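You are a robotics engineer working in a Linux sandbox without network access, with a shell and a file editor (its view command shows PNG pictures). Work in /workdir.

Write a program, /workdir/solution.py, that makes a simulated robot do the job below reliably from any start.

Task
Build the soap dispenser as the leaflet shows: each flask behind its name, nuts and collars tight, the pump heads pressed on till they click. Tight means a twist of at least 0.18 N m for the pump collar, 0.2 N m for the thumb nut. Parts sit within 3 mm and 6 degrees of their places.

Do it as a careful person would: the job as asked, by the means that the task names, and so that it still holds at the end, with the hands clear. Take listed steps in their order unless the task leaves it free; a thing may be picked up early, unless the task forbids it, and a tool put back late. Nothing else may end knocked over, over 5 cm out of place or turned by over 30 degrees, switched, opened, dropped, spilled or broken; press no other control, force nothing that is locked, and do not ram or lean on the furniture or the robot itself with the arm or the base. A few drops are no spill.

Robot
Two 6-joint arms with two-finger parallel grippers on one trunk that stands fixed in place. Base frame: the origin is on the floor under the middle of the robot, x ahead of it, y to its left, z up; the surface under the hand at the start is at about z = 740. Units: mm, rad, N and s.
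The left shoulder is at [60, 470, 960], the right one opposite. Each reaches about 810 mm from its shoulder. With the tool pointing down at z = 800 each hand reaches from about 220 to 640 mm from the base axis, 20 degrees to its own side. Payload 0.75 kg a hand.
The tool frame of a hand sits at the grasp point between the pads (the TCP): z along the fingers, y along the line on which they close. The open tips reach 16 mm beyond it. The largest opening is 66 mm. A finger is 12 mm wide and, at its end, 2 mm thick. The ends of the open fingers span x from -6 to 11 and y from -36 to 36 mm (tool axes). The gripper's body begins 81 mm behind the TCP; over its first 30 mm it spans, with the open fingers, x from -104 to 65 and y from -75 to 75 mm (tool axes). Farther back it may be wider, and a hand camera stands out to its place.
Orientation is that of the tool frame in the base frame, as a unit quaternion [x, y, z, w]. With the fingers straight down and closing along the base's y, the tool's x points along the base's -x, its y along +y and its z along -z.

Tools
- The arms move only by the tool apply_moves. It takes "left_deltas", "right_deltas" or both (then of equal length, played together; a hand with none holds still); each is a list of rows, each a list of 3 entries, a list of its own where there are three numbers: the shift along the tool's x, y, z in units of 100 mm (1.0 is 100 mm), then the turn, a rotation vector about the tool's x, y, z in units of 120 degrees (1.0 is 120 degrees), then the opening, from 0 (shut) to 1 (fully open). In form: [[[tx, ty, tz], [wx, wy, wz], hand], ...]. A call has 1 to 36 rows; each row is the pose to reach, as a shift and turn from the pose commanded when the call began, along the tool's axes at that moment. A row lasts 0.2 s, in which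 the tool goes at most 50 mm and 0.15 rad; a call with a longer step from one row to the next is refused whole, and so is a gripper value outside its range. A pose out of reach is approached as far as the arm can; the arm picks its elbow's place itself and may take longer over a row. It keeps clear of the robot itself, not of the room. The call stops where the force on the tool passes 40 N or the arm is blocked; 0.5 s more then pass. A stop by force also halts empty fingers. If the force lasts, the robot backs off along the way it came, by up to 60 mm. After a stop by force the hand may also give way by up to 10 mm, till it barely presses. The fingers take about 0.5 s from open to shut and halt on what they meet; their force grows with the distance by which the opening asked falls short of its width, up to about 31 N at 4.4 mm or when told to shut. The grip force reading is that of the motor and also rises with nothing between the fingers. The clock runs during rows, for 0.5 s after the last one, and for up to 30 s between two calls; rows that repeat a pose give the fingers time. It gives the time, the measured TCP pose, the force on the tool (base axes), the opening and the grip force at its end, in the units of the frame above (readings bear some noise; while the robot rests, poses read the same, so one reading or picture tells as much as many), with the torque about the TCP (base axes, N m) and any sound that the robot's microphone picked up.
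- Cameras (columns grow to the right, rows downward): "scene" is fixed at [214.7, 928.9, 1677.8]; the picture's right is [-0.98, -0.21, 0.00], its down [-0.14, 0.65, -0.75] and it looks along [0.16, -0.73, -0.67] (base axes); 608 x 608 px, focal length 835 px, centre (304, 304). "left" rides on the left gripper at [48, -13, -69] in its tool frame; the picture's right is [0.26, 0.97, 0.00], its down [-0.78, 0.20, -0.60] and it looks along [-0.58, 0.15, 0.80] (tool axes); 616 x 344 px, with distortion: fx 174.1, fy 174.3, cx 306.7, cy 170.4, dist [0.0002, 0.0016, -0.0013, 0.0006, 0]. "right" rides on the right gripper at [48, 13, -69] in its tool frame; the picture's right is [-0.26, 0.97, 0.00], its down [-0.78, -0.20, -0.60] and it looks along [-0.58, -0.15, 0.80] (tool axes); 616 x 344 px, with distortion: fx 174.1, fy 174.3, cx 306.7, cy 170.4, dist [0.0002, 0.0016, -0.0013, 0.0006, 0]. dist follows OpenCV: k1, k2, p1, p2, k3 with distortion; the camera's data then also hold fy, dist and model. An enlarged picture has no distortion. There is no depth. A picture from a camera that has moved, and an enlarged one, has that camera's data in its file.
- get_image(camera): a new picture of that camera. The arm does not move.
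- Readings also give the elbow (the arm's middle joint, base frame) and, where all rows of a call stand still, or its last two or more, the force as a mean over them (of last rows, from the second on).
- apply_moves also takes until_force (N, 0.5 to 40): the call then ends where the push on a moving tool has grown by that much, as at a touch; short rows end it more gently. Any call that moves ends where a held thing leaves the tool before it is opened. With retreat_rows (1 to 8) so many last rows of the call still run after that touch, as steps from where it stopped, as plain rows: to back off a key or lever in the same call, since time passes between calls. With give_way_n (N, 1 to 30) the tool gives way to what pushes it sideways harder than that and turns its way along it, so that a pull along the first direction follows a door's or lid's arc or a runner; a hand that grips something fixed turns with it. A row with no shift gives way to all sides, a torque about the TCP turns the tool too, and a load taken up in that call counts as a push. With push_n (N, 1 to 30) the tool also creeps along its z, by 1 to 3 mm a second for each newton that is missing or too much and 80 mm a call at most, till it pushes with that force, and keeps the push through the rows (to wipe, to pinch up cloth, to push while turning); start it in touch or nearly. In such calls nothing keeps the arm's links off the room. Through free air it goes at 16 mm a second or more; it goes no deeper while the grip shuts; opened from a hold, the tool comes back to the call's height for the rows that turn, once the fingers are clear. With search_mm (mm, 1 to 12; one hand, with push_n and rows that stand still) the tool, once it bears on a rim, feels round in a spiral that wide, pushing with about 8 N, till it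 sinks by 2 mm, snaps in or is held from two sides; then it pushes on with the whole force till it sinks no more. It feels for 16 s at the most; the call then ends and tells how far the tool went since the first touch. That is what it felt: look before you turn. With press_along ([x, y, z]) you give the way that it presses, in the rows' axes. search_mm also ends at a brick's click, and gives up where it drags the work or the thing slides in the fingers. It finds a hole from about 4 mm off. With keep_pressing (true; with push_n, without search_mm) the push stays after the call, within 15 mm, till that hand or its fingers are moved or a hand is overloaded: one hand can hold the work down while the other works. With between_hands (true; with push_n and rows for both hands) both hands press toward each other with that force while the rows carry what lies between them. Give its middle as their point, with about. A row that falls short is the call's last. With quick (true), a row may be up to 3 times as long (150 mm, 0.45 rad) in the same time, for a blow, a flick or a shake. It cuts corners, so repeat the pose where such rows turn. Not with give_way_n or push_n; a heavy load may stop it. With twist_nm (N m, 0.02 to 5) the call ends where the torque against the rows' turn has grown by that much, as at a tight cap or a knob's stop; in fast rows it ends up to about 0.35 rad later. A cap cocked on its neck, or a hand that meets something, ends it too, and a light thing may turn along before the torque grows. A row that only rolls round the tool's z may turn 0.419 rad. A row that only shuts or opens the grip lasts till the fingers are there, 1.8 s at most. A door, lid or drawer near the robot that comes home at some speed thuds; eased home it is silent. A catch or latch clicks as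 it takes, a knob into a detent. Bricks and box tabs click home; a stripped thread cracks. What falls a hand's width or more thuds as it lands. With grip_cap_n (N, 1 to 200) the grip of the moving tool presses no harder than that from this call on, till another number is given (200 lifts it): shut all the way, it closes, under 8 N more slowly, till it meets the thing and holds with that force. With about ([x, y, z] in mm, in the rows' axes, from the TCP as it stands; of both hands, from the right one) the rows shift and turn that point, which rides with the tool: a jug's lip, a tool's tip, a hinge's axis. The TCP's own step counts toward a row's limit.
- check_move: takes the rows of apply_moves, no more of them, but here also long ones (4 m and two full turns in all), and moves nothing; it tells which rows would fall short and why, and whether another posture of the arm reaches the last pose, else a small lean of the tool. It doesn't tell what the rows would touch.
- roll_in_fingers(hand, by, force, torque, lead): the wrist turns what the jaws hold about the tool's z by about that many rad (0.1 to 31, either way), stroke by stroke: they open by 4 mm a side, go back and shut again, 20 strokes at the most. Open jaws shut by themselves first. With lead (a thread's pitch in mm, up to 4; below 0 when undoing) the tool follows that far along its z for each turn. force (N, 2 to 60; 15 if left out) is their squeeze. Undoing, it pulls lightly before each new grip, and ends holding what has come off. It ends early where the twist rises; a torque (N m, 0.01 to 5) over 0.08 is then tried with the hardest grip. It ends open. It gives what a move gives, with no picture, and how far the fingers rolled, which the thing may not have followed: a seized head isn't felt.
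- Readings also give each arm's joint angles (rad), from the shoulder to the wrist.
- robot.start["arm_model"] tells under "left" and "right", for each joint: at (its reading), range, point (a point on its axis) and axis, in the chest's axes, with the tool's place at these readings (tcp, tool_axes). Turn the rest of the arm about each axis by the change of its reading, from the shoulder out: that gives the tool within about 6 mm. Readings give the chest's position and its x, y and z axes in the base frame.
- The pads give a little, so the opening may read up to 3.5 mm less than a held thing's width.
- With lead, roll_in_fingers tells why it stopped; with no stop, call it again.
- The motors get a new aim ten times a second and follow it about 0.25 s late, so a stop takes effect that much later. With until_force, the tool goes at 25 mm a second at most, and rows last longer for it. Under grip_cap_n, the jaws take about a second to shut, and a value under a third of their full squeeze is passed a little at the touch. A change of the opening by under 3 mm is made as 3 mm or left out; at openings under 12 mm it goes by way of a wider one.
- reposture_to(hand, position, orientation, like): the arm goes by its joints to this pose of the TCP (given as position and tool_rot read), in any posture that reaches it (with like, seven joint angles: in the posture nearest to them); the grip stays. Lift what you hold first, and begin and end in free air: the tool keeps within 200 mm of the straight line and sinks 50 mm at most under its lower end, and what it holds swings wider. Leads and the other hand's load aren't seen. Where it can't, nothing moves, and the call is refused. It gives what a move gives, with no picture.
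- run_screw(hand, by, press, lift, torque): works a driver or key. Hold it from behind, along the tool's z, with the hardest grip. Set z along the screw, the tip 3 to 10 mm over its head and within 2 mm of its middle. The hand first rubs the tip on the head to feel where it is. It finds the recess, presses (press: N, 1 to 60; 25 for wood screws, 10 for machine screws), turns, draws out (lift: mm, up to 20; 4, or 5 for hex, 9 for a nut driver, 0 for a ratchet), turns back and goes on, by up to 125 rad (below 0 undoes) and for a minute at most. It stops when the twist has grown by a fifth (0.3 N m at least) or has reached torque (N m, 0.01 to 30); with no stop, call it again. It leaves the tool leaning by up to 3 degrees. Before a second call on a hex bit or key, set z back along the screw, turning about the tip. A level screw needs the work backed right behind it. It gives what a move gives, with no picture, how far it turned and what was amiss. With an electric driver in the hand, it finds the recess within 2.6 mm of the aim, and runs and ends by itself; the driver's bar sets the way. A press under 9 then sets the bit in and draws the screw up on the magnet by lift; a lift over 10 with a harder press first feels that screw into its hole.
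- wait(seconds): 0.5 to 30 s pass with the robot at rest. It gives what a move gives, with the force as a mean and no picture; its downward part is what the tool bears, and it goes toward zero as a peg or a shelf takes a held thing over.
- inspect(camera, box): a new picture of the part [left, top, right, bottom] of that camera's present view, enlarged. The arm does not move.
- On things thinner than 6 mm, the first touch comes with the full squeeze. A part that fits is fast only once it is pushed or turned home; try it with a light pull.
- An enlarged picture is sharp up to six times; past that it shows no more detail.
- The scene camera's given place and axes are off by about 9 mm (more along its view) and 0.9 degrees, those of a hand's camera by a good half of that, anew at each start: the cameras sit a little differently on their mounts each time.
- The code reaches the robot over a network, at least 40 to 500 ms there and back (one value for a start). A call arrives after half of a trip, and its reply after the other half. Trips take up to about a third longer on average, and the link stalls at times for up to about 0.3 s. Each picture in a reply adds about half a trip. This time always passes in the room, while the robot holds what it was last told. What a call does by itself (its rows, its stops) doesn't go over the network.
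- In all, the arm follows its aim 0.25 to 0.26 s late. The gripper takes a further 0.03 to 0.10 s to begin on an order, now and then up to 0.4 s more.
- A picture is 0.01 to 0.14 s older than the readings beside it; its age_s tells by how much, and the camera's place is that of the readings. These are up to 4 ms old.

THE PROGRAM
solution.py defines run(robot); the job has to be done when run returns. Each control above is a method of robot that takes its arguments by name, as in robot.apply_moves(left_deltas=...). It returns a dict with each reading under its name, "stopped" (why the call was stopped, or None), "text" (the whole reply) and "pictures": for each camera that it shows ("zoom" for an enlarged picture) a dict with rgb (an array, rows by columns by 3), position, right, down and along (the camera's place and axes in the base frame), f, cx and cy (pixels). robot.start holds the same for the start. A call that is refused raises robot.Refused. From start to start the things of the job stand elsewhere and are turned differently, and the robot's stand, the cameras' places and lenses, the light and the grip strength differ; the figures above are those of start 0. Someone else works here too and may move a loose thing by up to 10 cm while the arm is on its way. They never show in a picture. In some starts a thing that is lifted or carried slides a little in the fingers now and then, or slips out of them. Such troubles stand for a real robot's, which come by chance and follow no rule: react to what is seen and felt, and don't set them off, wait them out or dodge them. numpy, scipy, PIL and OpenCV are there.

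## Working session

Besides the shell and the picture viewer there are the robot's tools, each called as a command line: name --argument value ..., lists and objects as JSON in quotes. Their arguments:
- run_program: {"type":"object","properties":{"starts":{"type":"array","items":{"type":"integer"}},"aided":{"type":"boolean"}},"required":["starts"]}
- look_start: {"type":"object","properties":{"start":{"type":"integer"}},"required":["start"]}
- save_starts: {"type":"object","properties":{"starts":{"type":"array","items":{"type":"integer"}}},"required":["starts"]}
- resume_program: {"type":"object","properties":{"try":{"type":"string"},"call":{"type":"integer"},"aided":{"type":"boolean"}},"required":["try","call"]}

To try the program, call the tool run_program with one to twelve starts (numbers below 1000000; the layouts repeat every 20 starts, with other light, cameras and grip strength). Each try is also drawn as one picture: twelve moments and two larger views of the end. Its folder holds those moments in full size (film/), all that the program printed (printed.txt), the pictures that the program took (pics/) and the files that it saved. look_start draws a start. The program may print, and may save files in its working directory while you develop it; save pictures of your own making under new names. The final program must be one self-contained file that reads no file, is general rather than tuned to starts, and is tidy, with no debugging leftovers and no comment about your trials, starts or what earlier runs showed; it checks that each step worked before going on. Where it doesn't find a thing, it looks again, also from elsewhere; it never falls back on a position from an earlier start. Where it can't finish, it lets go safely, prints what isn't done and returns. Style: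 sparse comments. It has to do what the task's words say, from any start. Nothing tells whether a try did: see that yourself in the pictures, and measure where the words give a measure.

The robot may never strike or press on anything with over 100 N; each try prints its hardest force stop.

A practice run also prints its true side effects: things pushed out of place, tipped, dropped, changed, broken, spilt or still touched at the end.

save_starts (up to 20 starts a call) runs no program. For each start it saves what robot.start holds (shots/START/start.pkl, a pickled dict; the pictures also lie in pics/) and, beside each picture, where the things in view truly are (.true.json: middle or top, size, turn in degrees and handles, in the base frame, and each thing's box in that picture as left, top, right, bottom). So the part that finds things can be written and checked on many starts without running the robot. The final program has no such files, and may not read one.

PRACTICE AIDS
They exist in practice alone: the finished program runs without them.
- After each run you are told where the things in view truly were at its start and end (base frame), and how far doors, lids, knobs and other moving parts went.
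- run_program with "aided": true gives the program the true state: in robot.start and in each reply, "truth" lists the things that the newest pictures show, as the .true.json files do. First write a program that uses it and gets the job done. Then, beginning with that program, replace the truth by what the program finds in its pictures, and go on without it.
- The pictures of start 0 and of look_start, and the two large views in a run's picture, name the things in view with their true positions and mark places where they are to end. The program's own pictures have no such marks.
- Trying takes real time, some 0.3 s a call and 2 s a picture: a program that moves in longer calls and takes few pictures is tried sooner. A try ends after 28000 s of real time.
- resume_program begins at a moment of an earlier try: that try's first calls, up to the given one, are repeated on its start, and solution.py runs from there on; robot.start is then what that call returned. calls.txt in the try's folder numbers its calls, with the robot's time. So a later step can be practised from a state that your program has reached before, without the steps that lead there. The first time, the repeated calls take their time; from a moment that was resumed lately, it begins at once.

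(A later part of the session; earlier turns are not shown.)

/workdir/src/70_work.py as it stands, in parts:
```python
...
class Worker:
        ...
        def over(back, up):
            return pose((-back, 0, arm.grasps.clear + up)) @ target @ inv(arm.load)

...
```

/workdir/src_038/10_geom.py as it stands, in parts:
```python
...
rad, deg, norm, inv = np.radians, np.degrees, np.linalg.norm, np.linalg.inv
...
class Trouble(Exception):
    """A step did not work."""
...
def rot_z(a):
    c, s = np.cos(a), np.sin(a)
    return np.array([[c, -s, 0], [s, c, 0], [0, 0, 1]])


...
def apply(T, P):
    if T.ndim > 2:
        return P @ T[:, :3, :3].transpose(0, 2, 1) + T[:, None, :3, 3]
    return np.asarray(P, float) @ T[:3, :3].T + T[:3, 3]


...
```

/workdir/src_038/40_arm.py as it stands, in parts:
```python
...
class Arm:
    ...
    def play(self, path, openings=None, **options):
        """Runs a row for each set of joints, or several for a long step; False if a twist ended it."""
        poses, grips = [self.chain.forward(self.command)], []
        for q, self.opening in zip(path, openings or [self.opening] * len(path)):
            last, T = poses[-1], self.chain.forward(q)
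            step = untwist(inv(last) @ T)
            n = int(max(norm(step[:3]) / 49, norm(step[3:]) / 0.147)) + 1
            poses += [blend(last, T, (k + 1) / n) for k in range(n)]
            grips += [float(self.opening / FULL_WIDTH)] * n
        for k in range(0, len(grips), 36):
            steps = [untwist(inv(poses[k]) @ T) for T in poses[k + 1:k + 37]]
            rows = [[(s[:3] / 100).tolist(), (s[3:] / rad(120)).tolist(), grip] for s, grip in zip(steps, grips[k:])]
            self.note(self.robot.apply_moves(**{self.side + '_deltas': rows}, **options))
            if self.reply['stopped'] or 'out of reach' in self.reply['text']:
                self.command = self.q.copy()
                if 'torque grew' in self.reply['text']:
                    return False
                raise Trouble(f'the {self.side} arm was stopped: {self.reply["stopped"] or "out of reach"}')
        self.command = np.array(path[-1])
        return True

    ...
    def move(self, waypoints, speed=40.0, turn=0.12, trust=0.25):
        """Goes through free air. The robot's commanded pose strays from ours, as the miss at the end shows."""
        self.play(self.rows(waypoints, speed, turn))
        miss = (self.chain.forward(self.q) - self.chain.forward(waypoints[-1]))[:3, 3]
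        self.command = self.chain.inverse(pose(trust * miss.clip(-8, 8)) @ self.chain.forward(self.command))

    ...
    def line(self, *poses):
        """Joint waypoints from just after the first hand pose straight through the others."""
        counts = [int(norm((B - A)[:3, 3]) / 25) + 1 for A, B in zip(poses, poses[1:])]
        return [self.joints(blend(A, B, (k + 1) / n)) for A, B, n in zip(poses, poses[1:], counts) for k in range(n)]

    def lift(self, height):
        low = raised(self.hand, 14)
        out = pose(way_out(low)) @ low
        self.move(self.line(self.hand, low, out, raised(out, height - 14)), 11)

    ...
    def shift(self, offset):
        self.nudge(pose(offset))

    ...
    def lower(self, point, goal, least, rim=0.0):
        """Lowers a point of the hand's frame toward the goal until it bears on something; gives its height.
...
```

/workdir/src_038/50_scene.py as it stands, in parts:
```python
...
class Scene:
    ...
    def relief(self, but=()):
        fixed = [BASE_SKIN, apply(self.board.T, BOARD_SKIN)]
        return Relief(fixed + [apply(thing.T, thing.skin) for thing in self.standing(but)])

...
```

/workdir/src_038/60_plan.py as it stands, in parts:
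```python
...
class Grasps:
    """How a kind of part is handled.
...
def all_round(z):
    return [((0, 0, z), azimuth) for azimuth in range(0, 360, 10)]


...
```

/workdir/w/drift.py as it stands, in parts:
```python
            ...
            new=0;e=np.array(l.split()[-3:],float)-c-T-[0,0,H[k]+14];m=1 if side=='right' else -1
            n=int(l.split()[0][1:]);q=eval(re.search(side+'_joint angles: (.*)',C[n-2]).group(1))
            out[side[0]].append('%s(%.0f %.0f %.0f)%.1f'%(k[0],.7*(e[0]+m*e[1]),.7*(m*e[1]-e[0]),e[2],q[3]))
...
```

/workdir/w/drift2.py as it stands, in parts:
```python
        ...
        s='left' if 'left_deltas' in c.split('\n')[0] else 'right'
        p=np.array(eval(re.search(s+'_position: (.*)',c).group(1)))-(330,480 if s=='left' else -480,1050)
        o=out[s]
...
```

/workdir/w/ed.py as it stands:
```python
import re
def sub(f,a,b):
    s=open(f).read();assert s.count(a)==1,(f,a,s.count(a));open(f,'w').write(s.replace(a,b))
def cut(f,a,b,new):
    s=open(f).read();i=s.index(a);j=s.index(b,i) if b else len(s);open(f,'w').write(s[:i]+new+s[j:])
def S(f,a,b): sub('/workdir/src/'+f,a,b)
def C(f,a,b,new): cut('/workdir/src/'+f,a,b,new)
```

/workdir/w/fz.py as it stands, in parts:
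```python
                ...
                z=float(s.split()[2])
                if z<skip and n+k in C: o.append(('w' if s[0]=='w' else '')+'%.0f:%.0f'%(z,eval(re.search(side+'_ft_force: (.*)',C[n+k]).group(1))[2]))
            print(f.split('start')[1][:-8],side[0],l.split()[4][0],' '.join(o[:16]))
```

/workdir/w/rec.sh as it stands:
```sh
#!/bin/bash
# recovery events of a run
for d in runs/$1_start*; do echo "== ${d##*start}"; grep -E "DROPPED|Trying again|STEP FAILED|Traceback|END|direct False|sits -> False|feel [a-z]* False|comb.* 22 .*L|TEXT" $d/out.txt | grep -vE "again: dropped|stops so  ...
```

View /tmp/m.png

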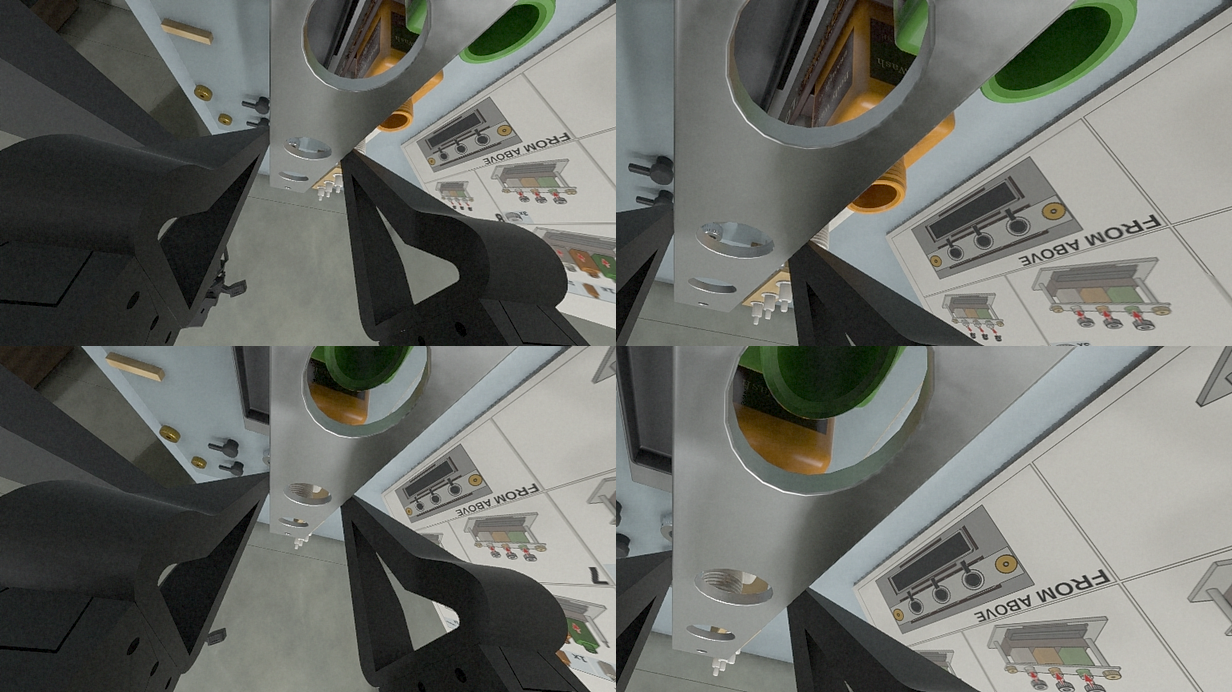

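```bash
cd /workdir && for s in 123 124; do grep -B14 -A3 'fingers missed' runs/038_start$s/out.txt | grep -vE 'sight \w+ \w+ B' | sed 's/^\[\([0-9]*\) [0-9]*s\]/\1/' | cut -c1-170; n=$(grep 'fingers missed' runs/038_start$s/out.txt | sed 's/^\[\([0-9]*\).*/\1/'); grep -A20 "^#$((n-1)) " runs/038_start$s/calls.log | grep grip_width; done
```

```text
695 put insert -0.3 0.1 777.9 ========
695 survey right (-20, -245, 790)
699   sight right True SL 0.67/599 1.9 -0.5 -0.2 | -0.0 -0.0 0.2 | slid -0.9 0.2 0.3
700   match collar 0.83/217 1.8 0.5 0.1 0.0 -0.1 -0.0 @ -51.1 -244.0 752.0
701   match collar 0.92/240 1.7 1.0 -0.1 -0.1 -0.1 0.0 @ -50.6 -307.5 752.0
701 reach_for insert right cost 2.7 direct True tilt 60 az -30 at 35.3 -245.0 755.6
704   sight right False S 0.00/0 0.0 0.0 0.0 | 0.0 -0.0 0.0 | slid -0.9 0.3 0.3
704   match insert 0.88/128 0.1 -0.4 0.0 -0.2 0.0 -0.0 @ 35.1 -244.9 755.6
707   sight right False S 0.00/0 0.0 0.0 0.0 | 0.0 0.0 -0.0 | slid -0.9 0.3 0.3
707   match insert 0.95/179 0.5 -0.4 -0.2 -0.1 0.0 0.0 @ 35.3 -245.3 755.6
712 reach_for -> None -0.9 0.6 -2.1
714 Trying again: the fingers missed the insert
714 back_off 
716 reach_for insert right cost 2.8 direct True tilt 60 az -30 at 35.7 -245.7 755.4
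left_grip_width: 29.4
right_grip_width: 0.0
820 put collar -0.4 0.2 872.9 ========
820 survey right (-20, -245, 790)
823   sight right True S 0.74/742 0.2 -0.1 0.1 | 0.1 0.0 -0.1 | slid -0.5 0.0 -0.0
824   match collar 0.91/240 2.1 -0.7 -0.5 0.1 -0.1 -0.0 @ -51.8 -179.5 752.0
825   match collar 0.94/245 2.8 -0.5 -0.6 -0.1 -0.1 0.0 @ -52.3 -306.2 752.0
825 reach_for collar right cost 1.4 direct True tilt 37 az -60 at -52.3 -306.2 752.0
828   sight right False S 0.00/0 0.0 0.0 0.0 | 0.0 -0.0 0.0 | slid -0.5 0.0 -0.0
828   match collar 0.94/266 1.3 -0.8 0.4 -0.1 -0.0 0.0 @ -52.4 -306.2 752.0
831   sight right False S 0.00/0 0.0 0.0 0.0 | -0.0 -0.0 0.0 | slid -0.5 0.0 -0.0
831   match collar 0.92/260 0.1 0.6 0.3 -0.0 -0.0 -0.0 @ -51.1 -307.0 752.4
833 reach_for -> None 6.0 3.7 13.0
835 Trying again: the fingers missed the collar
835 back_off 
837 reach_for collar right cost 1.4 direct True tilt 37 az -60 at -51.0 -306.4 752.8
left_grip_width: 38.1
right_grip_width: 0.0
```

```bash
cd /workdir && grep -E '^(#|right_position|right_ft_force|right_grip_w|right_joint|stopped|row)' runs/038_start124/calls.log | awk '/^#/{n=substr($1,2)+0; if(n>=826&&n<=848) printf "\n"} n>=826&&n<=848{printf "%s ",$0}' | sed 's/right_//g; s/apply_moves//; s/{.deltas.: //; s/position://; s/joint angles://; s/grip_width://; s/ft_force://' | cut -c1-200; echo; for d in runs/0{25,29,33,38}_start*; do grep -B9 'fingers missed' $d/out.txt | grep -E 'reach_for' | sed 's/^\[\([0-9]*\) [0-9]*s\]//' | tr '\n' ' ' | sed "s/^\(.\)/${d##*start} \1/; s/$/\n/" | cut -c1-200; done | grep .
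```

```text
#826  11}  [493.0, -267.9, 823.4]  [-6.1, -4.9, 2.0]  43.6  [0.698, 0.648, 0.0, 1.58, -0.77, 1.091, 2.084] 
#829  4}  [495.8, -268.1, 795.0]  [-5.7, -4.9, 3.7]  43.6  [0.691, 0.712, 0.0, 1.569, -0.787, 1.051, 2.121] 
#832  1}  [497.7, -267.5, 790.6]  [0.8, 2.9, 5.2]  43.6  [0.691, 0.721, 0.0, 1.571, -0.801, 1.031, 2.142] 
#833  1}  [497.5, -267.3, 790.2]  [2.6, 5.8, 11.3]  43.6  [0.695, 0.719, 0.0, 1.581, -0.822, 1.021, 2.161] 
#834  1}  [495.8, -269.4, 786.1]  [0.4, 2.2, 6.0]  0.0  [0.693, 0.724, 0.0, 1.588, -0.817, 1.018, 2.166] 
#835  1}  [497.0, -271.2, 789.1]  [-1.8, 0.2, 10.4]  44.2  [0.691, 0.719, 0.0, 1.59, -0.824, 1.023, 2.171] 
#836  1}  [494.0, -271.2, 782.5]  [-0.4, -0.1, 1.7]  54.3  [0.691, 0.73, 0.0, 1.59, -0.813, 1.019, 2.171] 
#837  4}  [497.1, -267.7, 815.3]  [6.7, 5.7, -4.7]  54.3  [0.691, 0.656, 0.0, 1.593, -0.792, 1.044, 2.112] 
#838  2}  [495.2, -270.4, 825.4]  [-5.3, -5.4, 1.8]  43.4  [0.691, 0.644, 0.0, 1.58, -0.771, 1.091, 2.075] 
#841  4}  [499.1, -268.2, 793.7]  [-6.3, -4.6, 2.8]  43.4  [0.689, 0.721, 0.0, 1.56, -0.794, 1.045, 2.115] 
#844  1}  [499.6, -267.9, 787.9]  [-4.4, -4.5, 2.4]  43.4  [0.689, 0.733, 0.0, 1.56, -0.801, 1.035, 2.131] 
#845  1}  [499.7, -268.1, 786.1]  [1.4, 2.0, 2.4]  43.4  [0.688, 0.735, 0.0, 1.564, -0.806, 1.025, 2.142] 
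#846  1}  [497.6, -269.9, 782.2]  [0.3, 1.7, 3.8]  43.4  [0.688, 0.735, 0.0, 1.58, -0.813, 1.014, 2.155] 
#847  1}  [496.0, -271.3, 779.3]  [1.0, 0.6, 2.5]  43.4  [0.688, 0.738, 0.0, 1.587, -0.817, 1.007, 2.166] 
#848  1}  [495.4, -271.6, 777.0]  [-0.1, 2.1, 2.9]  43.4  [0.688, 0.744, 0.0, 1.587, -0.817, 1.007, 2.169] 

111  reach_for tray left cost 11.9 direct True tilt 10 az -90 at -57.9 -0.3 763.8  reach_for -> None -1.0 0.7 -2.8 
123  reach_for insert right cost 2.7 direct True tilt 60 az -30 at 35.3 -245.0 755.6  reach_for -> None -0.9 0.6 -2.1 
124  reach_for collar right cost 1.4 direct True tilt 37 az -60 at -52.3 -306.2 752.0  reach_for -> None 6.0 3.7 13.0 
```

```bash
cd /workdir && python3 - <<'E'
exec(open('w/ed.py').read())
S('70_work.py','''        arm.move(arm.line(start, ends[0]) + [over[-1]] + arm.line(ends[1], H), 32)
''','''        way, points = arm.line(start, ends[0]), apply(start, skin)
        if np.any(points[:, 2] < relief.height(points, 3)):
            arm.move(way, 11)
            way = []
        arm.move(way + [over[-1]] + arm.line(ends[1], H), 32)
''')
S('70_work.py','"""Goes up, over everything and down to the hand pose H."""','"""Goes up, slowly where that is out of a tight place, then over everything and down to the hand pose H."""')
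S('70_work.py','''        arm.lower(Grasps.TIPS, apply(thing.T @ move.grasp, Grasps.TIPS), 1.4)
''','''        if arm.lower(Grasps.TIPS, apply(thing.T @ move.grasp, Grasps.TIPS), 1.4) > 9:
            arm.lift(14)
            raise Trouble(f'the fingers did not get down beside the {thing.name}')
''')
S('40_arm.py','''        for _ in range(60):
            height = error[2]
''','''        for step in range(60):
            height = error[2]
''')
S('40_arm.py','''            self.shift(np.r_[-0.65 * error[:2], -down])
''','''            if step < 3 and norm(error[:2]) > 3:
                down = 0.0
            self.shift(np.r_[-0.65 * error[:2], -down])
''')
S('40_arm.py','It ends at the height least at the latest, and goes slowly where it may meet a rim.','It lines up first, goes slowly where it may meet a rim, and ends at the height least at the latest.')
S('60_plan.py','''def all_round(z):
    return [((0, 0, z), azimuth) for''','''def all_round(z, beyond=0.0):
    return [(rot_z(rad(azimuth)) @ (beyond, 0, z), azimuth) for''')
S('60_plan.py','all_round(107.5)','all_round(107.5, 1.5)')
E
for d in runs/0{31,32,33,38}_start* runs/02[789]_start*; do grep -h 'reach_for' $d/out.txt | sed 's/^\[[^]]*\] reach_for //' ; done | awk '/^->/{if($5>4.5)print p,$3,$4,$5;n++;next}{p=$0}END{print n}' | cut -c1-130; grep -h -B4 'take -> ' runs/03[38]_start*/out.txt | grep -E 'reach_for ->' | awk '{e=sqrt($6*$6+$7*$7); h[int(e)]++}END{for(k in h)print k,h[k]}' | sort -n | tr '\n' ';'
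```

```text
yoke right cost 10.4 direct False tilt 8 az 90 at -101.9 -0.7 761.8 0.9 -0.0 4.6
collar right cost 1.4 direct True tilt 37 az -60 at -52.3 -306.2 752.0 6.0 3.7 13.0
body wash flask left cost 9.6 direct False tilt -36 az -135 at 16.3 224.9 773.0 3.1 -5.2 24.1
head left cost 0.5 direct True tilt 37 az -150 at -140.4 129.9 752.0 3.7 -0.9 32.9
collar right cost 1.5 direct True tilt 30 az -50 at -50.4 -243.1 752.0 9.2 -3.8 12.1
shampoo flask left cost 14.8 direct False tilt 38 az -133 at -87.8 157.4 778.1 -3.3 -7.5 21.1
1151
0 261;1 137;2 38;3 9;
```

```bash
cd /workdir && python3 - <<'E'
exec(open('w/ed.py').read())
S('40_arm.py','if step < 3 and norm(error[:2]) > 3:','if step < 3 and height > rim and norm(error[:2]) > 3:')
E
python3 w/build.py && timeout 560 python3 w/mock.py 7 2>&1 | tail -3; python3 w/build.py w/dv.py; rm -rf src_039; cp -r src src_039
```

```text
The soap dispenser is built.
sim 1158 s, cpu 25 s
```

run_program --starts '[133,134,135,136,137,138,139,140,141,142,143,144]'

```text
start 133: the program ran to its end; ended at 1841 s after 1433 calls; force stops 0; side effects: none; picture: runs/039_start133/film.png
truly, at the start (base frame, mm): shampoo flask middle [487.0, 230.0, 809.0], turned -149.0 degrees; pump insert middle [554.0, -188.0, 821.0], turned -96.0 degrees; body wash flask middle [599.0, 250.0, 809.0], turned -95.0 degrees; pump insert middle [548.0, -243.0, 821.0], turned -96.0 degrees; lotion flask middle [514.0, 300.0, 809.0], turned -89.0 degrees; pump insert middle [542.0, -297.0, 821.0], turned -96.0 degrees; locking yoke middle [337.0, 28.0, 766.0], turned -96.0 degrees; drip tray middle [372.0, 276.0, 761.0], turned 82.0 degrees; pump collar middle [471.0, -168.0, 760.0], turned -96.0 degrees; pump head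 middle [391.0, -159.0, 763.0], turned -96.0 degrees; pump collar middle [464.0, -231.0, 760.0], turned -96.0 degrees; pump head middle [403.0, -230.0, 763.0], turned -114.0 degrees; pump collar middle [442.0, -294.0, 760.0], turned -106.0 degrees; pump head middle [376.0, -285.0, 763.0], turned -96.0 degrees; thumb nut middle [315.0, -171.0, 758.0], turned -96.0 degrees; thumb nut middle [322.0, -250.0, 758.0], turned 89.0 degrees
truly, at the end (base frame, mm): shampoo flask middle [551.0, 64.0, 821.0], turned 83.0 degrees; pump insert middle [544.0, 5.0, 843.0], turned -13.0 degrees; body wash flask middle [544.0, 6.0, 821.0], turned -96.0 degrees; pump insert middle [537.0, -54.0, 843.0], turned -111.0 degrees; lotion flask middle [537.0, -54.0, 821.0], turned 172.0 degrees; pump insert middle [551.0, 64.0, 843.0], turned -150.0 degrees; locking yoke middle [544.0, 4.0, 857.0], turned -96.0 degrees; drip tray middle [485.0, 12.0, 773.0], turned 84.0 degrees; pump collar middle [544.0, 6.0, 875.0], turned -5.0 degrees; pump head middle [534.0, 7.0, 909.0], turned -97.0 degrees; pump collar middle [551.0, 64.0, 875.0], turned 177.0 degrees; pump head middle [527.0, -53.0, 909.0], turned -97.0 degrees; pump collar middle [537.0, -54.0, 875.0], turned -42.0 degrees; pump head middle [540.0, 66.0, 909.0], turned -97.0 degrees; thumb nut middle [556.0, 114.0, 866.0], turned -73.0 degrees; thumb nut middle [531.0, -104.0, 866.0], turned -104.0 degrees

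start 134: the program ran to its end; ended at 1694 s after 1398 calls; force stops 0; side effects: none; picture: runs/039_start134/film.png
truly, at the start (base frame, mm): shampoo flask middle [435.0, 222.0, 809.0], turned -88.0 degrees; pump insert middle [574.0, -154.0, 821.0], turned -83.0 degrees; body wash flask middle [505.0, 271.0, 809.0], turned -39.0 degrees; pump insert middle [580.0, -209.0, 821.0], turned -83.0 degrees; lotion flask middle [425.0, 312.0, 809.0], turned -76.0 degrees; pump insert middle [586.0, -264.0, 821.0], turned -83.0 degrees; locking yoke middle [314.0, 7.0, 766.0], turned -83.0 degrees; drip tray middle [326.0, 250.0, 761.0], turned -83.0 degrees; pump collar middle [488.0, -154.0, 760.0], turned -83.0 degrees; pump head middle [408.0, -163.0, 763.0], turned -83.0 degrees; pump collar middle [495.0, -217.0, 760.0], turned -83.0 degrees; pump head middle [433.0, -208.0, 763.0], turned 78.0 degrees; pump collar middle [502.0, -279.0, 760.0], turned -83.0 degrees; pump head middle [422.0, -289.0, 763.0], turned -83.0 degrees; thumb nut middle [336.0, -192.0, 758.0], turned -83.0 degrees; thumb nut middle [344.0, -261.0, 758.0], turned -83.0 degrees
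truly, at the end (base frame, mm): shampoo flask middle [512.0, 89.0, 821.0], turned 95.0 degrees; pump insert middle [526.0, -29.0, 843.0], turned -83.0 degrees; body wash flask middle [519.0, 30.0, 821.0], turned -174.0 degrees; pump insert middle [519.0, 29.0, 843.0], turned -133.0 degrees; lotion flask middle [526.0, -29.0, 821.0], turned 96.0 degrees; pump insert middle [513.0, 89.0, 843.0], turned -114.0 degrees; locking yoke middle [519.0, 29.0, 857.0], turned -83.0 degrees; drip tray middle [460.0, 23.0, 773.0], turned -84.0 degrees; pump collar middle [512.0, 89.0, 875.0], turned 126.0 degrees; pump head middle [516.0, -30.0, 909.0], turned -82.0 degrees; pump collar middle [526.0, -29.0, 875.0], turned 15.0 degrees; pump head middle [508.0, 28.0, 909.0], turned -81.0 degrees; pump collar middle [519.0, 30.0, 875.0], turned 176.0 degrees; pump head middle [502.0, 88.0, 909.0], turned -83.0 degrees; thumb nut middle [506.0, 139.0, 866.0], turned -117.0 degrees; thumb nut middle [531.0, -79.0, 866.0], turned 77.0 degrees

start 135: the program ran to its end; ended at 1690 s after 1359 calls; force stops 0; side effects: none; picture: runs/039_start135/film.png
truly, at the start (base frame, mm): shampoo flask middle [486.0, 207.0, 809.0], turned -91.0 degrees; pump insert middle [531.0, -170.0, 821.0], turned -96.0 degrees; body wash flask middle [573.0, 268.0, 809.0], turned -95.0 degrees; pump insert middle [525.0, -225.0, 821.0], turned -96.0 degrees; lotion flask middle [488.0, 317.0, 809.0], turned -89.0 degrees; pump insert middle [519.0, -280.0, 821.0], turned -96.0 degrees; locking yoke middle [313.0, 45.0, 766.0], turned -96.0 degrees; drip tray middle [329.0, 273.0, 761.0], turned 76.0 degrees; pump collar middle [453.0, -167.0, 760.0], turned -98.0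 degrees; pump head middle [367.0, -142.0, 763.0], turned -96.0 degrees; pump collar middle [440.0, -214.0, 760.0], turned -96.0 degrees; pump head middle [360.0, -205.0, 763.0], turned -96.0 degrees; pump collar middle [423.0, -290.0, 760.0], turned -177.0 degrees; pump head middle [353.0, -268.0, 763.0], turned -96.0 degrees; thumb nut middle [291.0, -154.0, 758.0], turned -96.0 degrees; thumb nut middle [283.0, -224.0, 758.0], turned -96.0 degrees
truly, at the end (base frame, mm): shampoo flask middle [526.0, 81.0, 821.0], turned 174.0 degrees; pump insert middle [519.0, 22.0, 843.0], turned -4.0 degrees; body wash flask middle [519.0, 21.0, 821.0], turned 173.0 degrees; pump insert middle [512.0, -38.0, 843.0], turned -104.0 degrees; lotion flask middle [512.0, -38.0, 821.0], turned -6.0 degrees; pump insert middle [526.0, 81.0, 843.0], turned -141.0 degrees; locking yoke middle [518.0, 21.0, 857.0], turned -96.0 degrees; drip tray middle [460.0, 29.0, 773.0], turned -96.0 degrees; pump collar middle [512.0, -38.0, 875.0], turned -31.0 degrees; pump head middle [508.0, 23.0, 909.0], turned -97.0 degrees; pump collar middle [526.0, 81.0, 875.0], turned 128.0 degrees; pump head middle [502.0, -37.0, 909.0], turned -96.0 degrees; pump collar middle [519.0, 21.0, 875.0], turned -73.0 degrees; pump head middle [515.0, 82.0, 909.0], turned -97.0 degrees; thumb nut middle [531.0, 131.0, 866.0], turned -49.0 degrees; thumb nut middle [506.0, -88.0, 866.0], turned 111.0 degrees

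start 136: the program ran to its end; ended at 1661 s after 1273 calls; force stops 0; side effects: none; picture: runs/039_start136/film.png
truly, at the start (base frame, mm): shampoo flask middle [444.0, 199.0, 809.0], turned 55.0 degrees; pump insert middle [528.0, -177.0, 821.0], turned -89.0 degrees; body wash flask middle [514.0, 263.0, 809.0], turned -88.0 degrees; pump insert middle [529.0, -232.0, 821.0], turned -89.0 degrees; lotion flask middle [423.0, 301.0, 809.0], turned -82.0 degrees; pump insert middle [530.0, -287.0, 821.0], turned -89.0 degrees; locking yoke middle [284.0, 8.0, 766.0], turned -89.0 degrees; drip tray middle [319.0, 249.0, 761.0], turned -89.0 degrees; pump collar middle [442.0, -169.0, 760.0], turned -89.0 degrees; pump head middle [362.0, -170.0, 763.0], turned -89.0 degrees; pump collar middle [441.0, -248.0, 760.0], turned -177.0 degrees; pump head middle [363.0, -233.0, 763.0], turned -89.0 degrees; pump collar middle [445.0, -295.0, 760.0], turned -89.0 degrees; pump head middle [364.0, -296.0, 763.0], turned -89.0 degrees; thumb nut middle [288.0, -192.0, 758.0], turned -89.0 degrees; thumb nut middle [289.0, -262.0, 758.0], turned -89.0 degrees
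truly, at the end (base frame, mm): shampoo flask middle [490.0, 71.0, 821.0], turned -89.0 degrees; pump insert middle [490.0, 71.0, 843.0], turned 2.0 degrees; body wash flask middle [491.0, 12.0, 821.0], turned -90.0 degrees; pump insert middle [492.0, -48.0, 843.0], turned -60.0 degrees; lotion flask middle [492.0, -48.0, 821.0], turned 90.0 degrees; pump insert middle [491.0, 13.0, 843.0], turned 43.0 degrees; locking yoke middle [491.0, 11.0, 857.0], turned -89.0 degrees; drip tray middle [432.0, 11.0, 773.0], turned 91.0 degrees; pump collar middle [492.0, -48.0, 875.0], turned -38.0 degrees; pump head middle [480.0, 12.0, 909.0], turned -90.0 degrees; pump collar middle [491.0, 12.0, 875.0], turned -99.0 degrees; pump head middle [480.0, 71.0, 909.0], turned -88.0 degrees; pump collar middle [490.0, 71.0, 875.0], turned 32.0 degrees; pump head middle [481.0, -48.0, 909.0], turned -89.0 degrees; thumb nut middle [489.0, 122.0, 866.0], turned -114.0 degrees; thumb nut middle [493.0, -98.0, 866.0], turned 109.0 degrees

start 137: the program ran to its end; ended at 2264 s after 1519 calls; force stops 0; side effects: none; picture: runs/039_start137/film.png
truly, at the start (base frame, mm): shampoo flask middle [491.0, 218.0, 809.0], turned -93.0 degrees; pump insert middle [598.0, -169.0, 821.0], turned -88.0 degrees; body wash flask middle [580.0, 271.0, 809.0], turned -87.0 degrees; pump insert middle [600.0, -224.0, 821.0], turned -88.0 degrees; lotion flask middle [489.0, 308.0, 809.0], turned -81.0 degrees; pump insert middle [602.0, -279.0, 821.0], turned -88.0 degrees; locking yoke middle [353.0, 14.0, 766.0], turned -88.0 degrees; drip tray middle [414.0, 195.0, 761.0], turned 89.0 degrees; pump collar middle [513.0, -161.0, 760.0], turned -88.0 degrees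; pump head middle [446.0, -161.0, 763.0], turned -34.0 degrees; pump collar middle [515.0, -224.0, 760.0], turned -88.0 degrees; pump head middle [434.0, -227.0, 763.0], turned -88.0 degrees; pump collar middle [517.0, -287.0, 760.0], turned -88.0 degrees; pump head middle [436.0, -290.0, 763.0], turned -88.0 degrees; thumb nut middle [359.0, -186.0, 758.0], turned -88.0 degrees; thumb nut middle [370.0, -275.0, 758.0], turned 167.0 degrees
truly, at the end (base frame, mm): shampoo flask middle [559.0, 80.0, 821.0], turned 0.0 degrees; pump insert middle [561.0, -40.0, 843.0], turned -92.0 degrees; body wash flask middle [560.0, 20.0, 821.0], turned -89.0 degrees; pump insert middle [560.0, 20.0, 843.0], turned -135.0 degrees; lotion flask middle [562.0, -40.0, 821.0], turned 2.0 degrees; locking yoke middle [560.0, 19.0, 857.0], turned -89.0 degrees; drip tray middle [501.0, 19.0, 773.0], turned -89.0 degrees; pump collar middle [562.0, -40.0, 875.0], turned -29.0 degrees; pump head middle [549.0, 19.0, 909.0], turned -89.0 degrees; pump collar middle [559.0, 80.0, 875.0], turned -120.0 degrees; pump head middle [551.0, -40.0, 909.0], turned -88.0 degrees; pump collar middle [560.0, 20.0, 875.0], turned -160.0 degrees; pump head middle [548.0, 79.0, 909.0], turned -88.0 degrees; thumb nut middle [557.0, 130.0, 866.0], turned -114.0 degrees; thumb nut middle [562.0, -90.0, 866.0], turned 10.0 degrees

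start 138: the program ran to its end; ended at 1825 s after 1424 calls; force stops 0; side effects: none; picture: runs/039_start138/film.png
truly, at the start (base frame, mm): shampoo flask middle [484.0, 257.0, 809.0], turned -100.0 degrees; pump insert middle [545.0, -139.0, 821.0], turned -95.0 degrees; body wash flask middle [588.0, 289.0, 809.0], turned 172.0 degrees; pump insert middle [540.0, -194.0, 821.0], turned -95.0 degrees; lotion flask middle [507.0, 331.0, 809.0], turned 13.0 degrees; pump insert middle [536.0, -249.0, 821.0], turned -95.0 degrees; locking yoke middle [322.0, 70.0, 766.0], turned -95.0 degrees; drip tray middle [413.0, 240.0, 761.0], turned -93.0 degrees; pump collar middle [461.0, -122.0, 760.0], turned -95.0 degrees; pump head middle [381.0, -115.0, 763.0], turned -95.0 degrees; pump collar middle [456.0, -185.0, 760.0], turned -95.0 degrees; pump head middle [375.0, -178.0, 763.0], turned -95.0 degrees; pump collar middle [450.0, -248.0, 760.0], turned -95.0 degrees; pump head middle [397.0, -242.0, 763.0], turned 7.0 degrees; thumb nut middle [305.0, -129.0, 758.0], turned -95.0 degrees; thumb nut middle [305.0, -210.0, 758.0], turned 101.0 degrees
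truly, at the end (base frame, mm): shampoo flask middle [534.0, 112.0, 821.0], turned -6.0 degrees; pump insert middle [529.0, 54.0, 843.0], turned -24.0 degrees; body wash flask middle [529.0, 53.0, 821.0], turned 175.0 degrees; pump insert middle [523.0, -6.0, 843.0], turned -19.0 degrees; lotion flask middle [523.0, -6.0, 821.0], turned 84.0 degrees; pump insert middle [535.0, 112.0, 843.0], turned -176.0 degrees; locking yoke middle [528.0, 52.0, 857.0], turned 85.0 degrees; drip tray middle [470.0, 57.0, 773.0], turned 85.0 degrees; pump collar middle [529.0, 53.0, 875.0], turned -82.0 degrees; pump head middle [519.0, 54.0, 909.0], turned -94.0 degrees; pump collar middle [534.0, 112.0, 875.0], turned -146.0 degrees; pump head middle [524.0, 113.0, 909.0], turned -95.0 degrees; pump collar middle [523.0, -6.0, 875.0], turned -24.0 degrees; pump head middle [512.0, -5.0, 909.0], turned -94.0 degrees; thumb nut middle [538.0, 162.0, 866.0], turned -73.0 degrees; thumb nut middle [519.0, -57.0, 866.0], turned -159.0 degrees

start 139: the program ran to its end; ended at 2215 s after 1716 calls; force stops 0; side effects: none; picture: runs/039_start139/film.png
truly, at the start (base frame, mm): shampoo flask middle [501.0, 321.0, 809.0], turned -92.0 degrees; pump insert middle [614.0, -64.0, 821.0], turned -87.0 degrees; body wash flask middle [588.0, 375.0, 809.0], turned -86.0 degrees; pump insert middle [617.0, -119.0, 821.0], turned -87.0 degrees; lotion flask middle [496.0, 411.0, 809.0], turned -80.0 degrees; pump insert middle [620.0, -174.0, 821.0], turned -87.0 degrees; locking yoke middle [365.0, 114.0, 766.0], turned -87.0 degrees; drip tray middle [358.0, 356.0, 761.0], turned 77.0 degrees; pump collar middle [529.0, -58.0, 760.0], turned -87.0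 degrees; pump head middle [448.0, -62.0, 763.0], turned -87.0 degrees; pump collar middle [532.0, -121.0, 760.0], turned -87.0 degrees; pump head middle [451.0, -125.0, 763.0], turned -87.0 degrees; pump collar middle [535.0, -184.0, 760.0], turned -87.0 degrees; pump head middle [449.0, -187.0, 763.0], turned 70.0 degrees; thumb nut middle [375.0, -86.0, 758.0], turned -87.0 degrees; thumb nut middle [378.0, -156.0, 758.0], turned -87.0 degrees
truly, at the end (base frame, mm): shampoo flask middle [569.0, 183.0, 821.0], turned 4.0 degrees; pump insert middle [573.0, 62.0, 843.0], turned -35.0 degrees; body wash flask middle [571.0, 122.0, 821.0], turned -89.0 degrees; lotion flask middle [573.0, 62.0, 821.0], turned 92.0 degrees; locking yoke middle [571.0, 122.0, 857.0], turned 92.0 degrees; drip tray middle [512.0, 121.0, 773.0], turned -87.0 degrees; pump collar middle [571.0, 122.0, 875.0], turned -157.0 degrees; pump head middle [561.0, 122.0, 909.0], turned -89.0 degrees; pump collar middle [573.0, 62.0, 875.0], turned 102.0 degrees; pump head middle [563.0, 62.0, 909.0], turned -88.0 degrees; pump head middle [558.0, 181.0, 909.0], turned -87.0 degrees; thumb nut middle [567.0, 233.0, 866.0], turned -62.0 degrees; thumb nut middle [575.0, 13.0, 866.0], turned 128.0 degrees

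start 140: the program ran to its end; ended at 1953 s after 1258 calls; force stops 0; side effects: none; picture: runs/039_start140/film.png
truly, at the start (base frame, mm): shampoo flask middle [415.0, 245.0, 809.0], turned -93.0 degrees; pump insert middle [525.0, -141.0, 821.0], turned -88.0 degrees; body wash flask middle [503.0, 299.0, 809.0], turned -87.0 degrees; pump insert middle [527.0, -196.0, 821.0], turned -88.0 degrees; lotion flask middle [400.0, 317.0, 809.0], turned -16.0 degrees; pump insert middle [529.0, -251.0, 821.0], turned -88.0 degrees; locking yoke middle [278.0, 40.0, 766.0], turned -88.0 degrees; drip tray middle [309.0, 281.0, 761.0], turned -88.0 degrees; pump collar middle [440.0, -134.0, 760.0], turned -88.0 degrees; pump head middle [359.0, -137.0, 763.0], turned -88.0 degrees; pump collar middle [442.0, -197.0, 760.0], turned -88.0 degrees; pump head middle [361.0, -200.0, 763.0], turned -88.0 degrees; pump collar middle [444.0, -260.0, 760.0], turned -88.0 degrees; pump head middle [364.0, -263.0, 763.0], turned -88.0 degrees; thumb nut middle [286.0, -160.0, 758.0], turned -88.0 degrees; thumb nut middle [288.0, -230.0, 758.0], turned -88.0 degrees
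truly, at the end (base frame, mm): shampoo flask middle [482.0, 107.0, 821.0], turned 92.0 degrees; pump insert middle [482.0, 107.0, 843.0], turned -18.0 degrees; body wash flask middle [484.0, 48.0, 821.0], turned -89.0 degrees; pump insert middle [485.0, 48.0, 843.0], turned -3.0 degrees; lotion flask middle [486.0, -12.0, 821.0], turned 91.0 degrees; pump insert middle [487.0, -12.0, 843.0], turned 11.0 degrees; locking yoke middle [484.0, 47.0, 857.0], turned 92.0 degrees; drip tray middle [425.0, 46.0, 773.0], turned -88.0 degrees; pump collar middle [482.0, 107.0, 875.0], turned -163.0 degrees; pump head middle [474.0, 48.0, 909.0], turned -88.0 degrees; pump collar middle [486.0, -12.0, 875.0], turned -11.0 degrees; pump head middle [476.0, -12.0, 909.0], turned -86.0 degrees; pump collar middle [484.0, 48.0, 875.0], turned -20.0 degrees; pump head middle [472.0, 107.0, 909.0], turned -89.0 degrees; thumb nut middle [480.0, 158.0, 866.0], turned 68.0 degrees; thumb nut middle [488.0, -62.0, 866.0], turned 41.0 degrees

start 141: the program ran to its end; ended at 1861 s after 1425 calls; force stops 0; side effects: none; picture: runs/039_start141/film.png
truly, at the start (base frame, mm): shampoo flask middle [497.0, 306.0, 809.0], turned -96.0 degrees; pump insert middle [584.0, -85.0, 821.0], turned -91.0 degrees; body wash flask middle [588.0, 355.0, 809.0], turned -90.0 degrees; pump insert middle [583.0, -140.0, 821.0], turned -91.0 degrees; lotion flask middle [499.0, 396.0, 809.0], turned -84.0 degrees; pump insert middle [582.0, -195.0, 821.0], turned -91.0 degrees; locking yoke middle [348.0, 109.0, 766.0], turned -91.0 degrees; drip tray middle [365.0, 331.0, 761.0], turned 44.0 degrees; pump collar middle [499.0, -74.0, 760.0], turned -91.0 degrees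; pump head middle [419.0, -72.0, 763.0], turned -91.0 degrees; pump collar middle [498.0, -137.0, 760.0], turned -91.0 degrees; pump head middle [417.0, -135.0, 763.0], turned -91.0 degrees; pump collar middle [497.0, -200.0, 760.0], turned -91.0 degrees; pump head middle [416.0, -198.0, 763.0], turned -91.0 degrees; thumb nut middle [324.0, -86.0, 758.0], turned -178.0 degrees; thumb nut middle [342.0, -160.0, 758.0], turned -91.0 degrees
truly, at the end (base frame, mm): shampoo flask middle [556.0, 164.0, 821.0], turned -3.0 degrees; pump insert middle [553.0, 44.0, 843.0], turned -109.0 degrees; body wash flask middle [555.0, 104.0, 821.0], turned -92.0 degrees; pump insert middle [556.0, 165.0, 843.0], turned -92.0 degrees; lotion flask middle [553.0, 44.0, 821.0], turned 88.0 degrees; pump insert middle [555.0, 104.0, 843.0], turned -4.0 degrees; locking yoke middle [555.0, 103.0, 857.0], turned 88.0 degrees; drip tray middle [496.0, 106.0, 773.0], turned 88.0 degrees; pump collar middle [555.0, 104.0, 875.0], turned -141.0 degrees; pump head middle [544.0, 104.0, 909.0], turned -92.0 degrees; pump collar middle [556.0, 164.0, 875.0], turned -48.0 degrees; pump head middle [545.0, 165.0, 909.0], turned -92.0 degrees; pump collar middle [553.0, 44.0, 875.0], turned -20.0 degrees; pump head middle [542.0, 44.0, 909.0], turned -92.0 degrees; thumb nut middle [558.0, 214.0, 866.0], turned 179.0 degrees; thumb nut middle [551.0, -5.0, 866.0], turned 111.0 degrees

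start 142: the program ran to its end; ended at 1899 s after 1477 calls; force stops 0; side effects: none; picture: runs/039_start142/film.png
truly, at the start (base frame, mm): shampoo flask middle [496.0, 226.0, 809.0], turned -97.0 degrees; pump insert middle [574.0, -168.0, 821.0], turned -92.0 degrees; body wash flask middle [588.0, 272.0, 809.0], turned -91.0 degrees; pump insert middle [572.0, -223.0, 821.0], turned -92.0 degrees; lotion flask middle [500.0, 316.0, 809.0], turned -85.0 degrees; pump insert middle [569.0, -278.0, 821.0], turned -92.0 degrees; locking yoke middle [342.0, 32.0, 766.0], turned -92.0 degrees; drip tray middle [393.0, 270.0, 761.0], turned -92.0 degrees; pump collar middle [489.0, -154.0, 760.0], turned -92.0 degrees; pump head middle [409.0, -151.0, 763.0], turned -92.0 degrees; pump collar middle [487.0, -217.0, 760.0], turned -92.0 degrees; pump head middle [406.0, -214.0, 763.0], turned -92.0 degrees; pump collar middle [472.0, -277.0, 760.0], turned -13.0 degrees; pump head middle [403.0, -277.0, 763.0], turned -92.0 degrees; thumb nut middle [334.0, -167.0, 758.0], turned -92.0 degrees; thumb nut middle [333.0, -256.0, 758.0], turned 45.0 degrees
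truly, at the end (base frame, mm): shampoo flask middle [550.0, 84.0, 821.0], turned 177.0 degrees; pump insert middle [548.0, 24.0, 843.0], turned -19.0 degrees; body wash flask middle [548.0, 24.0, 821.0], turned 177.0 degrees; pump insert middle [545.0, -36.0, 843.0], turned -13.0 degrees; lotion flask middle [545.0, -36.0, 821.0], turned -4.0 degrees; pump insert middle [550.0, 84.0, 843.0], turned -161.0 degrees; locking yoke middle [547.0, 23.0, 857.0], turned -92.0 degrees; drip tray middle [489.0, 27.0, 773.0], turned -92.0 degrees; pump collar middle [550.0, 84.0, 875.0], turned -157.0 degrees; pump head middle [540.0, 84.0, 909.0], turned -92.0 degrees; pump collar middle [548.0, 24.0, 875.0], turned -51.0 degrees; pump head middle [537.0, 25.0, 909.0], turned -92.0 degrees; pump collar middle [545.0, -36.0, 875.0], turned 40.0 degrees; pump head middle [534.0, -36.0, 909.0], turned -92.0 degrees; thumb nut middle [551.0, 134.0, 866.0], turned -49.0 degrees; thumb nut middle [543.0, -86.0, 866.0], turned -176.0 degrees

start 143: the program ran to its end; ended at 1761 s after 1372 calls; force stops 0; side effects: none; picture: runs/039_start143/film.png
truly, at the start (base frame, mm): shampoo flask middle [492.0, 290.0, 809.0], turned -54.0 degrees; pump insert middle [571.0, -89.0, 821.0], turned -89.0 degrees; body wash flask middle [562.0, 351.0, 809.0], turned -88.0 degrees; pump insert middle [572.0, -144.0, 821.0], turned -89.0 degrees; lotion flask middle [465.0, 371.0, 809.0], turned 136.0 degrees; pump insert middle [572.0, -199.0, 821.0], turned -89.0 degrees; locking yoke middle [329.0, 98.0, 766.0], turned -89.0 degrees; drip tray middle [328.0, 323.0, 761.0], turned -53.0 degrees; pump collar middle [490.0, -68.0, 760.0], turned 23.0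 degrees; pump head middle [419.0, -80.0, 763.0], turned -62.0 degrees; pump collar middle [487.0, -143.0, 760.0], turned -89.0 degrees; pump head middle [429.0, -142.0, 763.0], turned -157.0 degrees; pump collar middle [487.0, -206.0, 760.0], turned -89.0 degrees; pump head middle [427.0, -218.0, 763.0], turned -26.0 degrees; thumb nut middle [339.0, -93.0, 758.0], turned 34.0 degrees; thumb nut middle [351.0, -167.0, 758.0], turned -175.0 degrees
truly, at the end (base frame, mm): shampoo flask middle [536.0, 159.0, 821.0], turned 180.0 degrees; pump insert middle [536.0, 159.0, 843.0], turned -59.0 degrees; body wash flask middle [536.0, 100.0, 821.0], turned -91.0 degrees; pump insert middle [536.0, 99.0, 843.0], turned -29.0 degrees; lotion flask middle [536.0, 40.0, 821.0], turned -1.0 degrees; pump insert middle [535.0, 40.0, 843.0], turned 1.0 degrees; locking yoke middle [535.0, 99.0, 857.0], turned 90.0 degrees; drip tray middle [476.0, 101.0, 773.0], turned 90.0 degrees; pump collar middle [536.0, 100.0, 875.0], turned 29.0 degrees; pump head middle [526.0, 159.0, 909.0], turned -90.0 degrees; pump collar middle [536.0, 159.0, 875.0], turned -153.0 degrees; pump head middle [525.0, 99.0, 909.0], turned -88.0 degrees; pump collar middle [536.0, 40.0, 875.0], turned -31.0 degrees; pump head middle [524.0, 40.0, 909.0], turned -90.0 degrees; thumb nut middle [536.0, 210.0, 866.0], turned 69.0 degrees; thumb nut middle [535.0, -10.0, 866.0], turned -50.0 degrees

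start 144: the program ran to its end; ended at 2220 s after 1427 calls; force stops 0; side effects: none; picture: runs/039_start144/film.png
truly, at the start (base frame, mm): shampoo flask middle [457.0, 222.0, 809.0], turned -92.0 degrees; pump insert middle [571.0, -163.0, 821.0], turned -87.0 degrees; body wash flask middle [544.0, 276.0, 809.0], turned -86.0 degrees; pump insert middle [574.0, -218.0, 821.0], turned -87.0 degrees; lotion flask middle [465.0, 301.0, 809.0], turned 12.0 degrees; pump insert middle [577.0, -273.0, 821.0], turned -87.0 degrees; locking yoke middle [322.0, 15.0, 766.0], turned -87.0 degrees; drip tray middle [374.0, 204.0, 761.0], turned 92.0 degrees; pump collar middle [486.0, -157.0, 760.0], turned -87.0 degrees; pump head middle [405.0, -161.0, 763.0], turned -87.0 degrees; pump collar middle [471.0, -217.0, 760.0], turned -26.0 degrees; pump head middle [408.0, -224.0, 763.0], turned -87.0 degrees; pump collar middle [492.0, -283.0, 760.0], turned -87.0 degrees; pump head middle [411.0, -287.0, 763.0], turned -87.0 degrees; thumb nut middle [332.0, -185.0, 758.0], turned -87.0 degrees; thumb nut middle [335.0, -255.0, 758.0], turned -87.0 degrees
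truly, at the end (base frame, mm): shampoo flask middle [526.0, 84.0, 821.0], turned 2.0 degrees; pump insert middle [531.0, -35.0, 843.0], turned -106.0 degrees; body wash flask middle [529.0, 24.0, 821.0], turned -88.0 degrees; pump insert middle [530.0, 24.0, 843.0], turned -124.0 degrees; lotion flask middle [532.0, -35.0, 821.0], turned 92.0 degrees; pump insert middle [527.0, 84.0, 843.0], turned -130.0 degrees; locking yoke middle [529.0, 23.0, 857.0], turned -87.0 degrees; drip tray middle [469.0, 23.0, 773.0], turned -88.0 degrees; pump collar middle [526.0, 84.0, 875.0], turned -165.0 degrees; pump head middle [521.0, -35.0, 909.0], turned -88.0 degrees; pump collar middle [532.0, -35.0, 875.0], turned 32.0 degrees; pump head middle [516.0, 83.0, 909.0], turned -87.0 degrees; pump collar middle [529.0, 24.0, 875.0], turned 34.0 degrees; pump head middle [519.0, 24.0, 909.0], turned -87.0 degrees; thumb nut middle [524.0, 134.0, 866.0], turned -120.0 degrees; thumb nut middle [533.0, -86.0, 866.0], turned 118.0 degrees
```

```bash
cd /workdir && bash w/rec.sh 039 110 30 | grep -vE 'cost [0-4] |END'; grep -c 'CHECKPOINT clear_hands' runs/039_start*/out.txt | cut -d: -f2 | tr '\n' ' '
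```

```text
== 133
== 134
[1343s]    stopped in row 5 (right hand): the held thing left the tool; the commanded pose is now the measured
[1343s]  right arm was stopped: stopped in row 5 (right hand): the held thing left the tool; the commanded pos
[1358s] comb 0.97/267 -45 -240 759 L1
== 135
== 136
[279s]   feel yoke False |-1 -0 31 f1|0 0 30 f2|0 0 28 f2|0 -0 26 f2|0 0 22 f1|0 0 22 f2|0 -0 21 f3|0 -1 21 f6
== 137
[2142s] sits -> False head -6 1 0 0 -0 -2.1
== 138
[1736s]  head is not where it was
== 139
[295s]  nut is not where it was
[991s] insert right cost 5  tilt 60 az 81 at 40 -298 755.6
[1091s] insert right cost 5  tilt 60 az -19 at 40 -243 755.6
== 140
[312s]   feel yoke False |-1 2 29 f1|-1 1 26 f-1|-0 0 23 f-1|0 0 21 f0|1 -0 21 f1|2 -0 21 f2|3 -2 21 f7|w2 -1 
== 141
== 142
== 143
[274s]    stopped in row 1 (left hand): the held thing left the tool; the commanded pose is now the measured o
[274s]  left arm was stopped: stopped in row 1 (left hand): the held thing left the tool; the commanded pose i
[289s] comb 0.92/190 -194 -189 758 L0
== 144
1 1 1 1 1 1 1 1 1 1 1 1 
```

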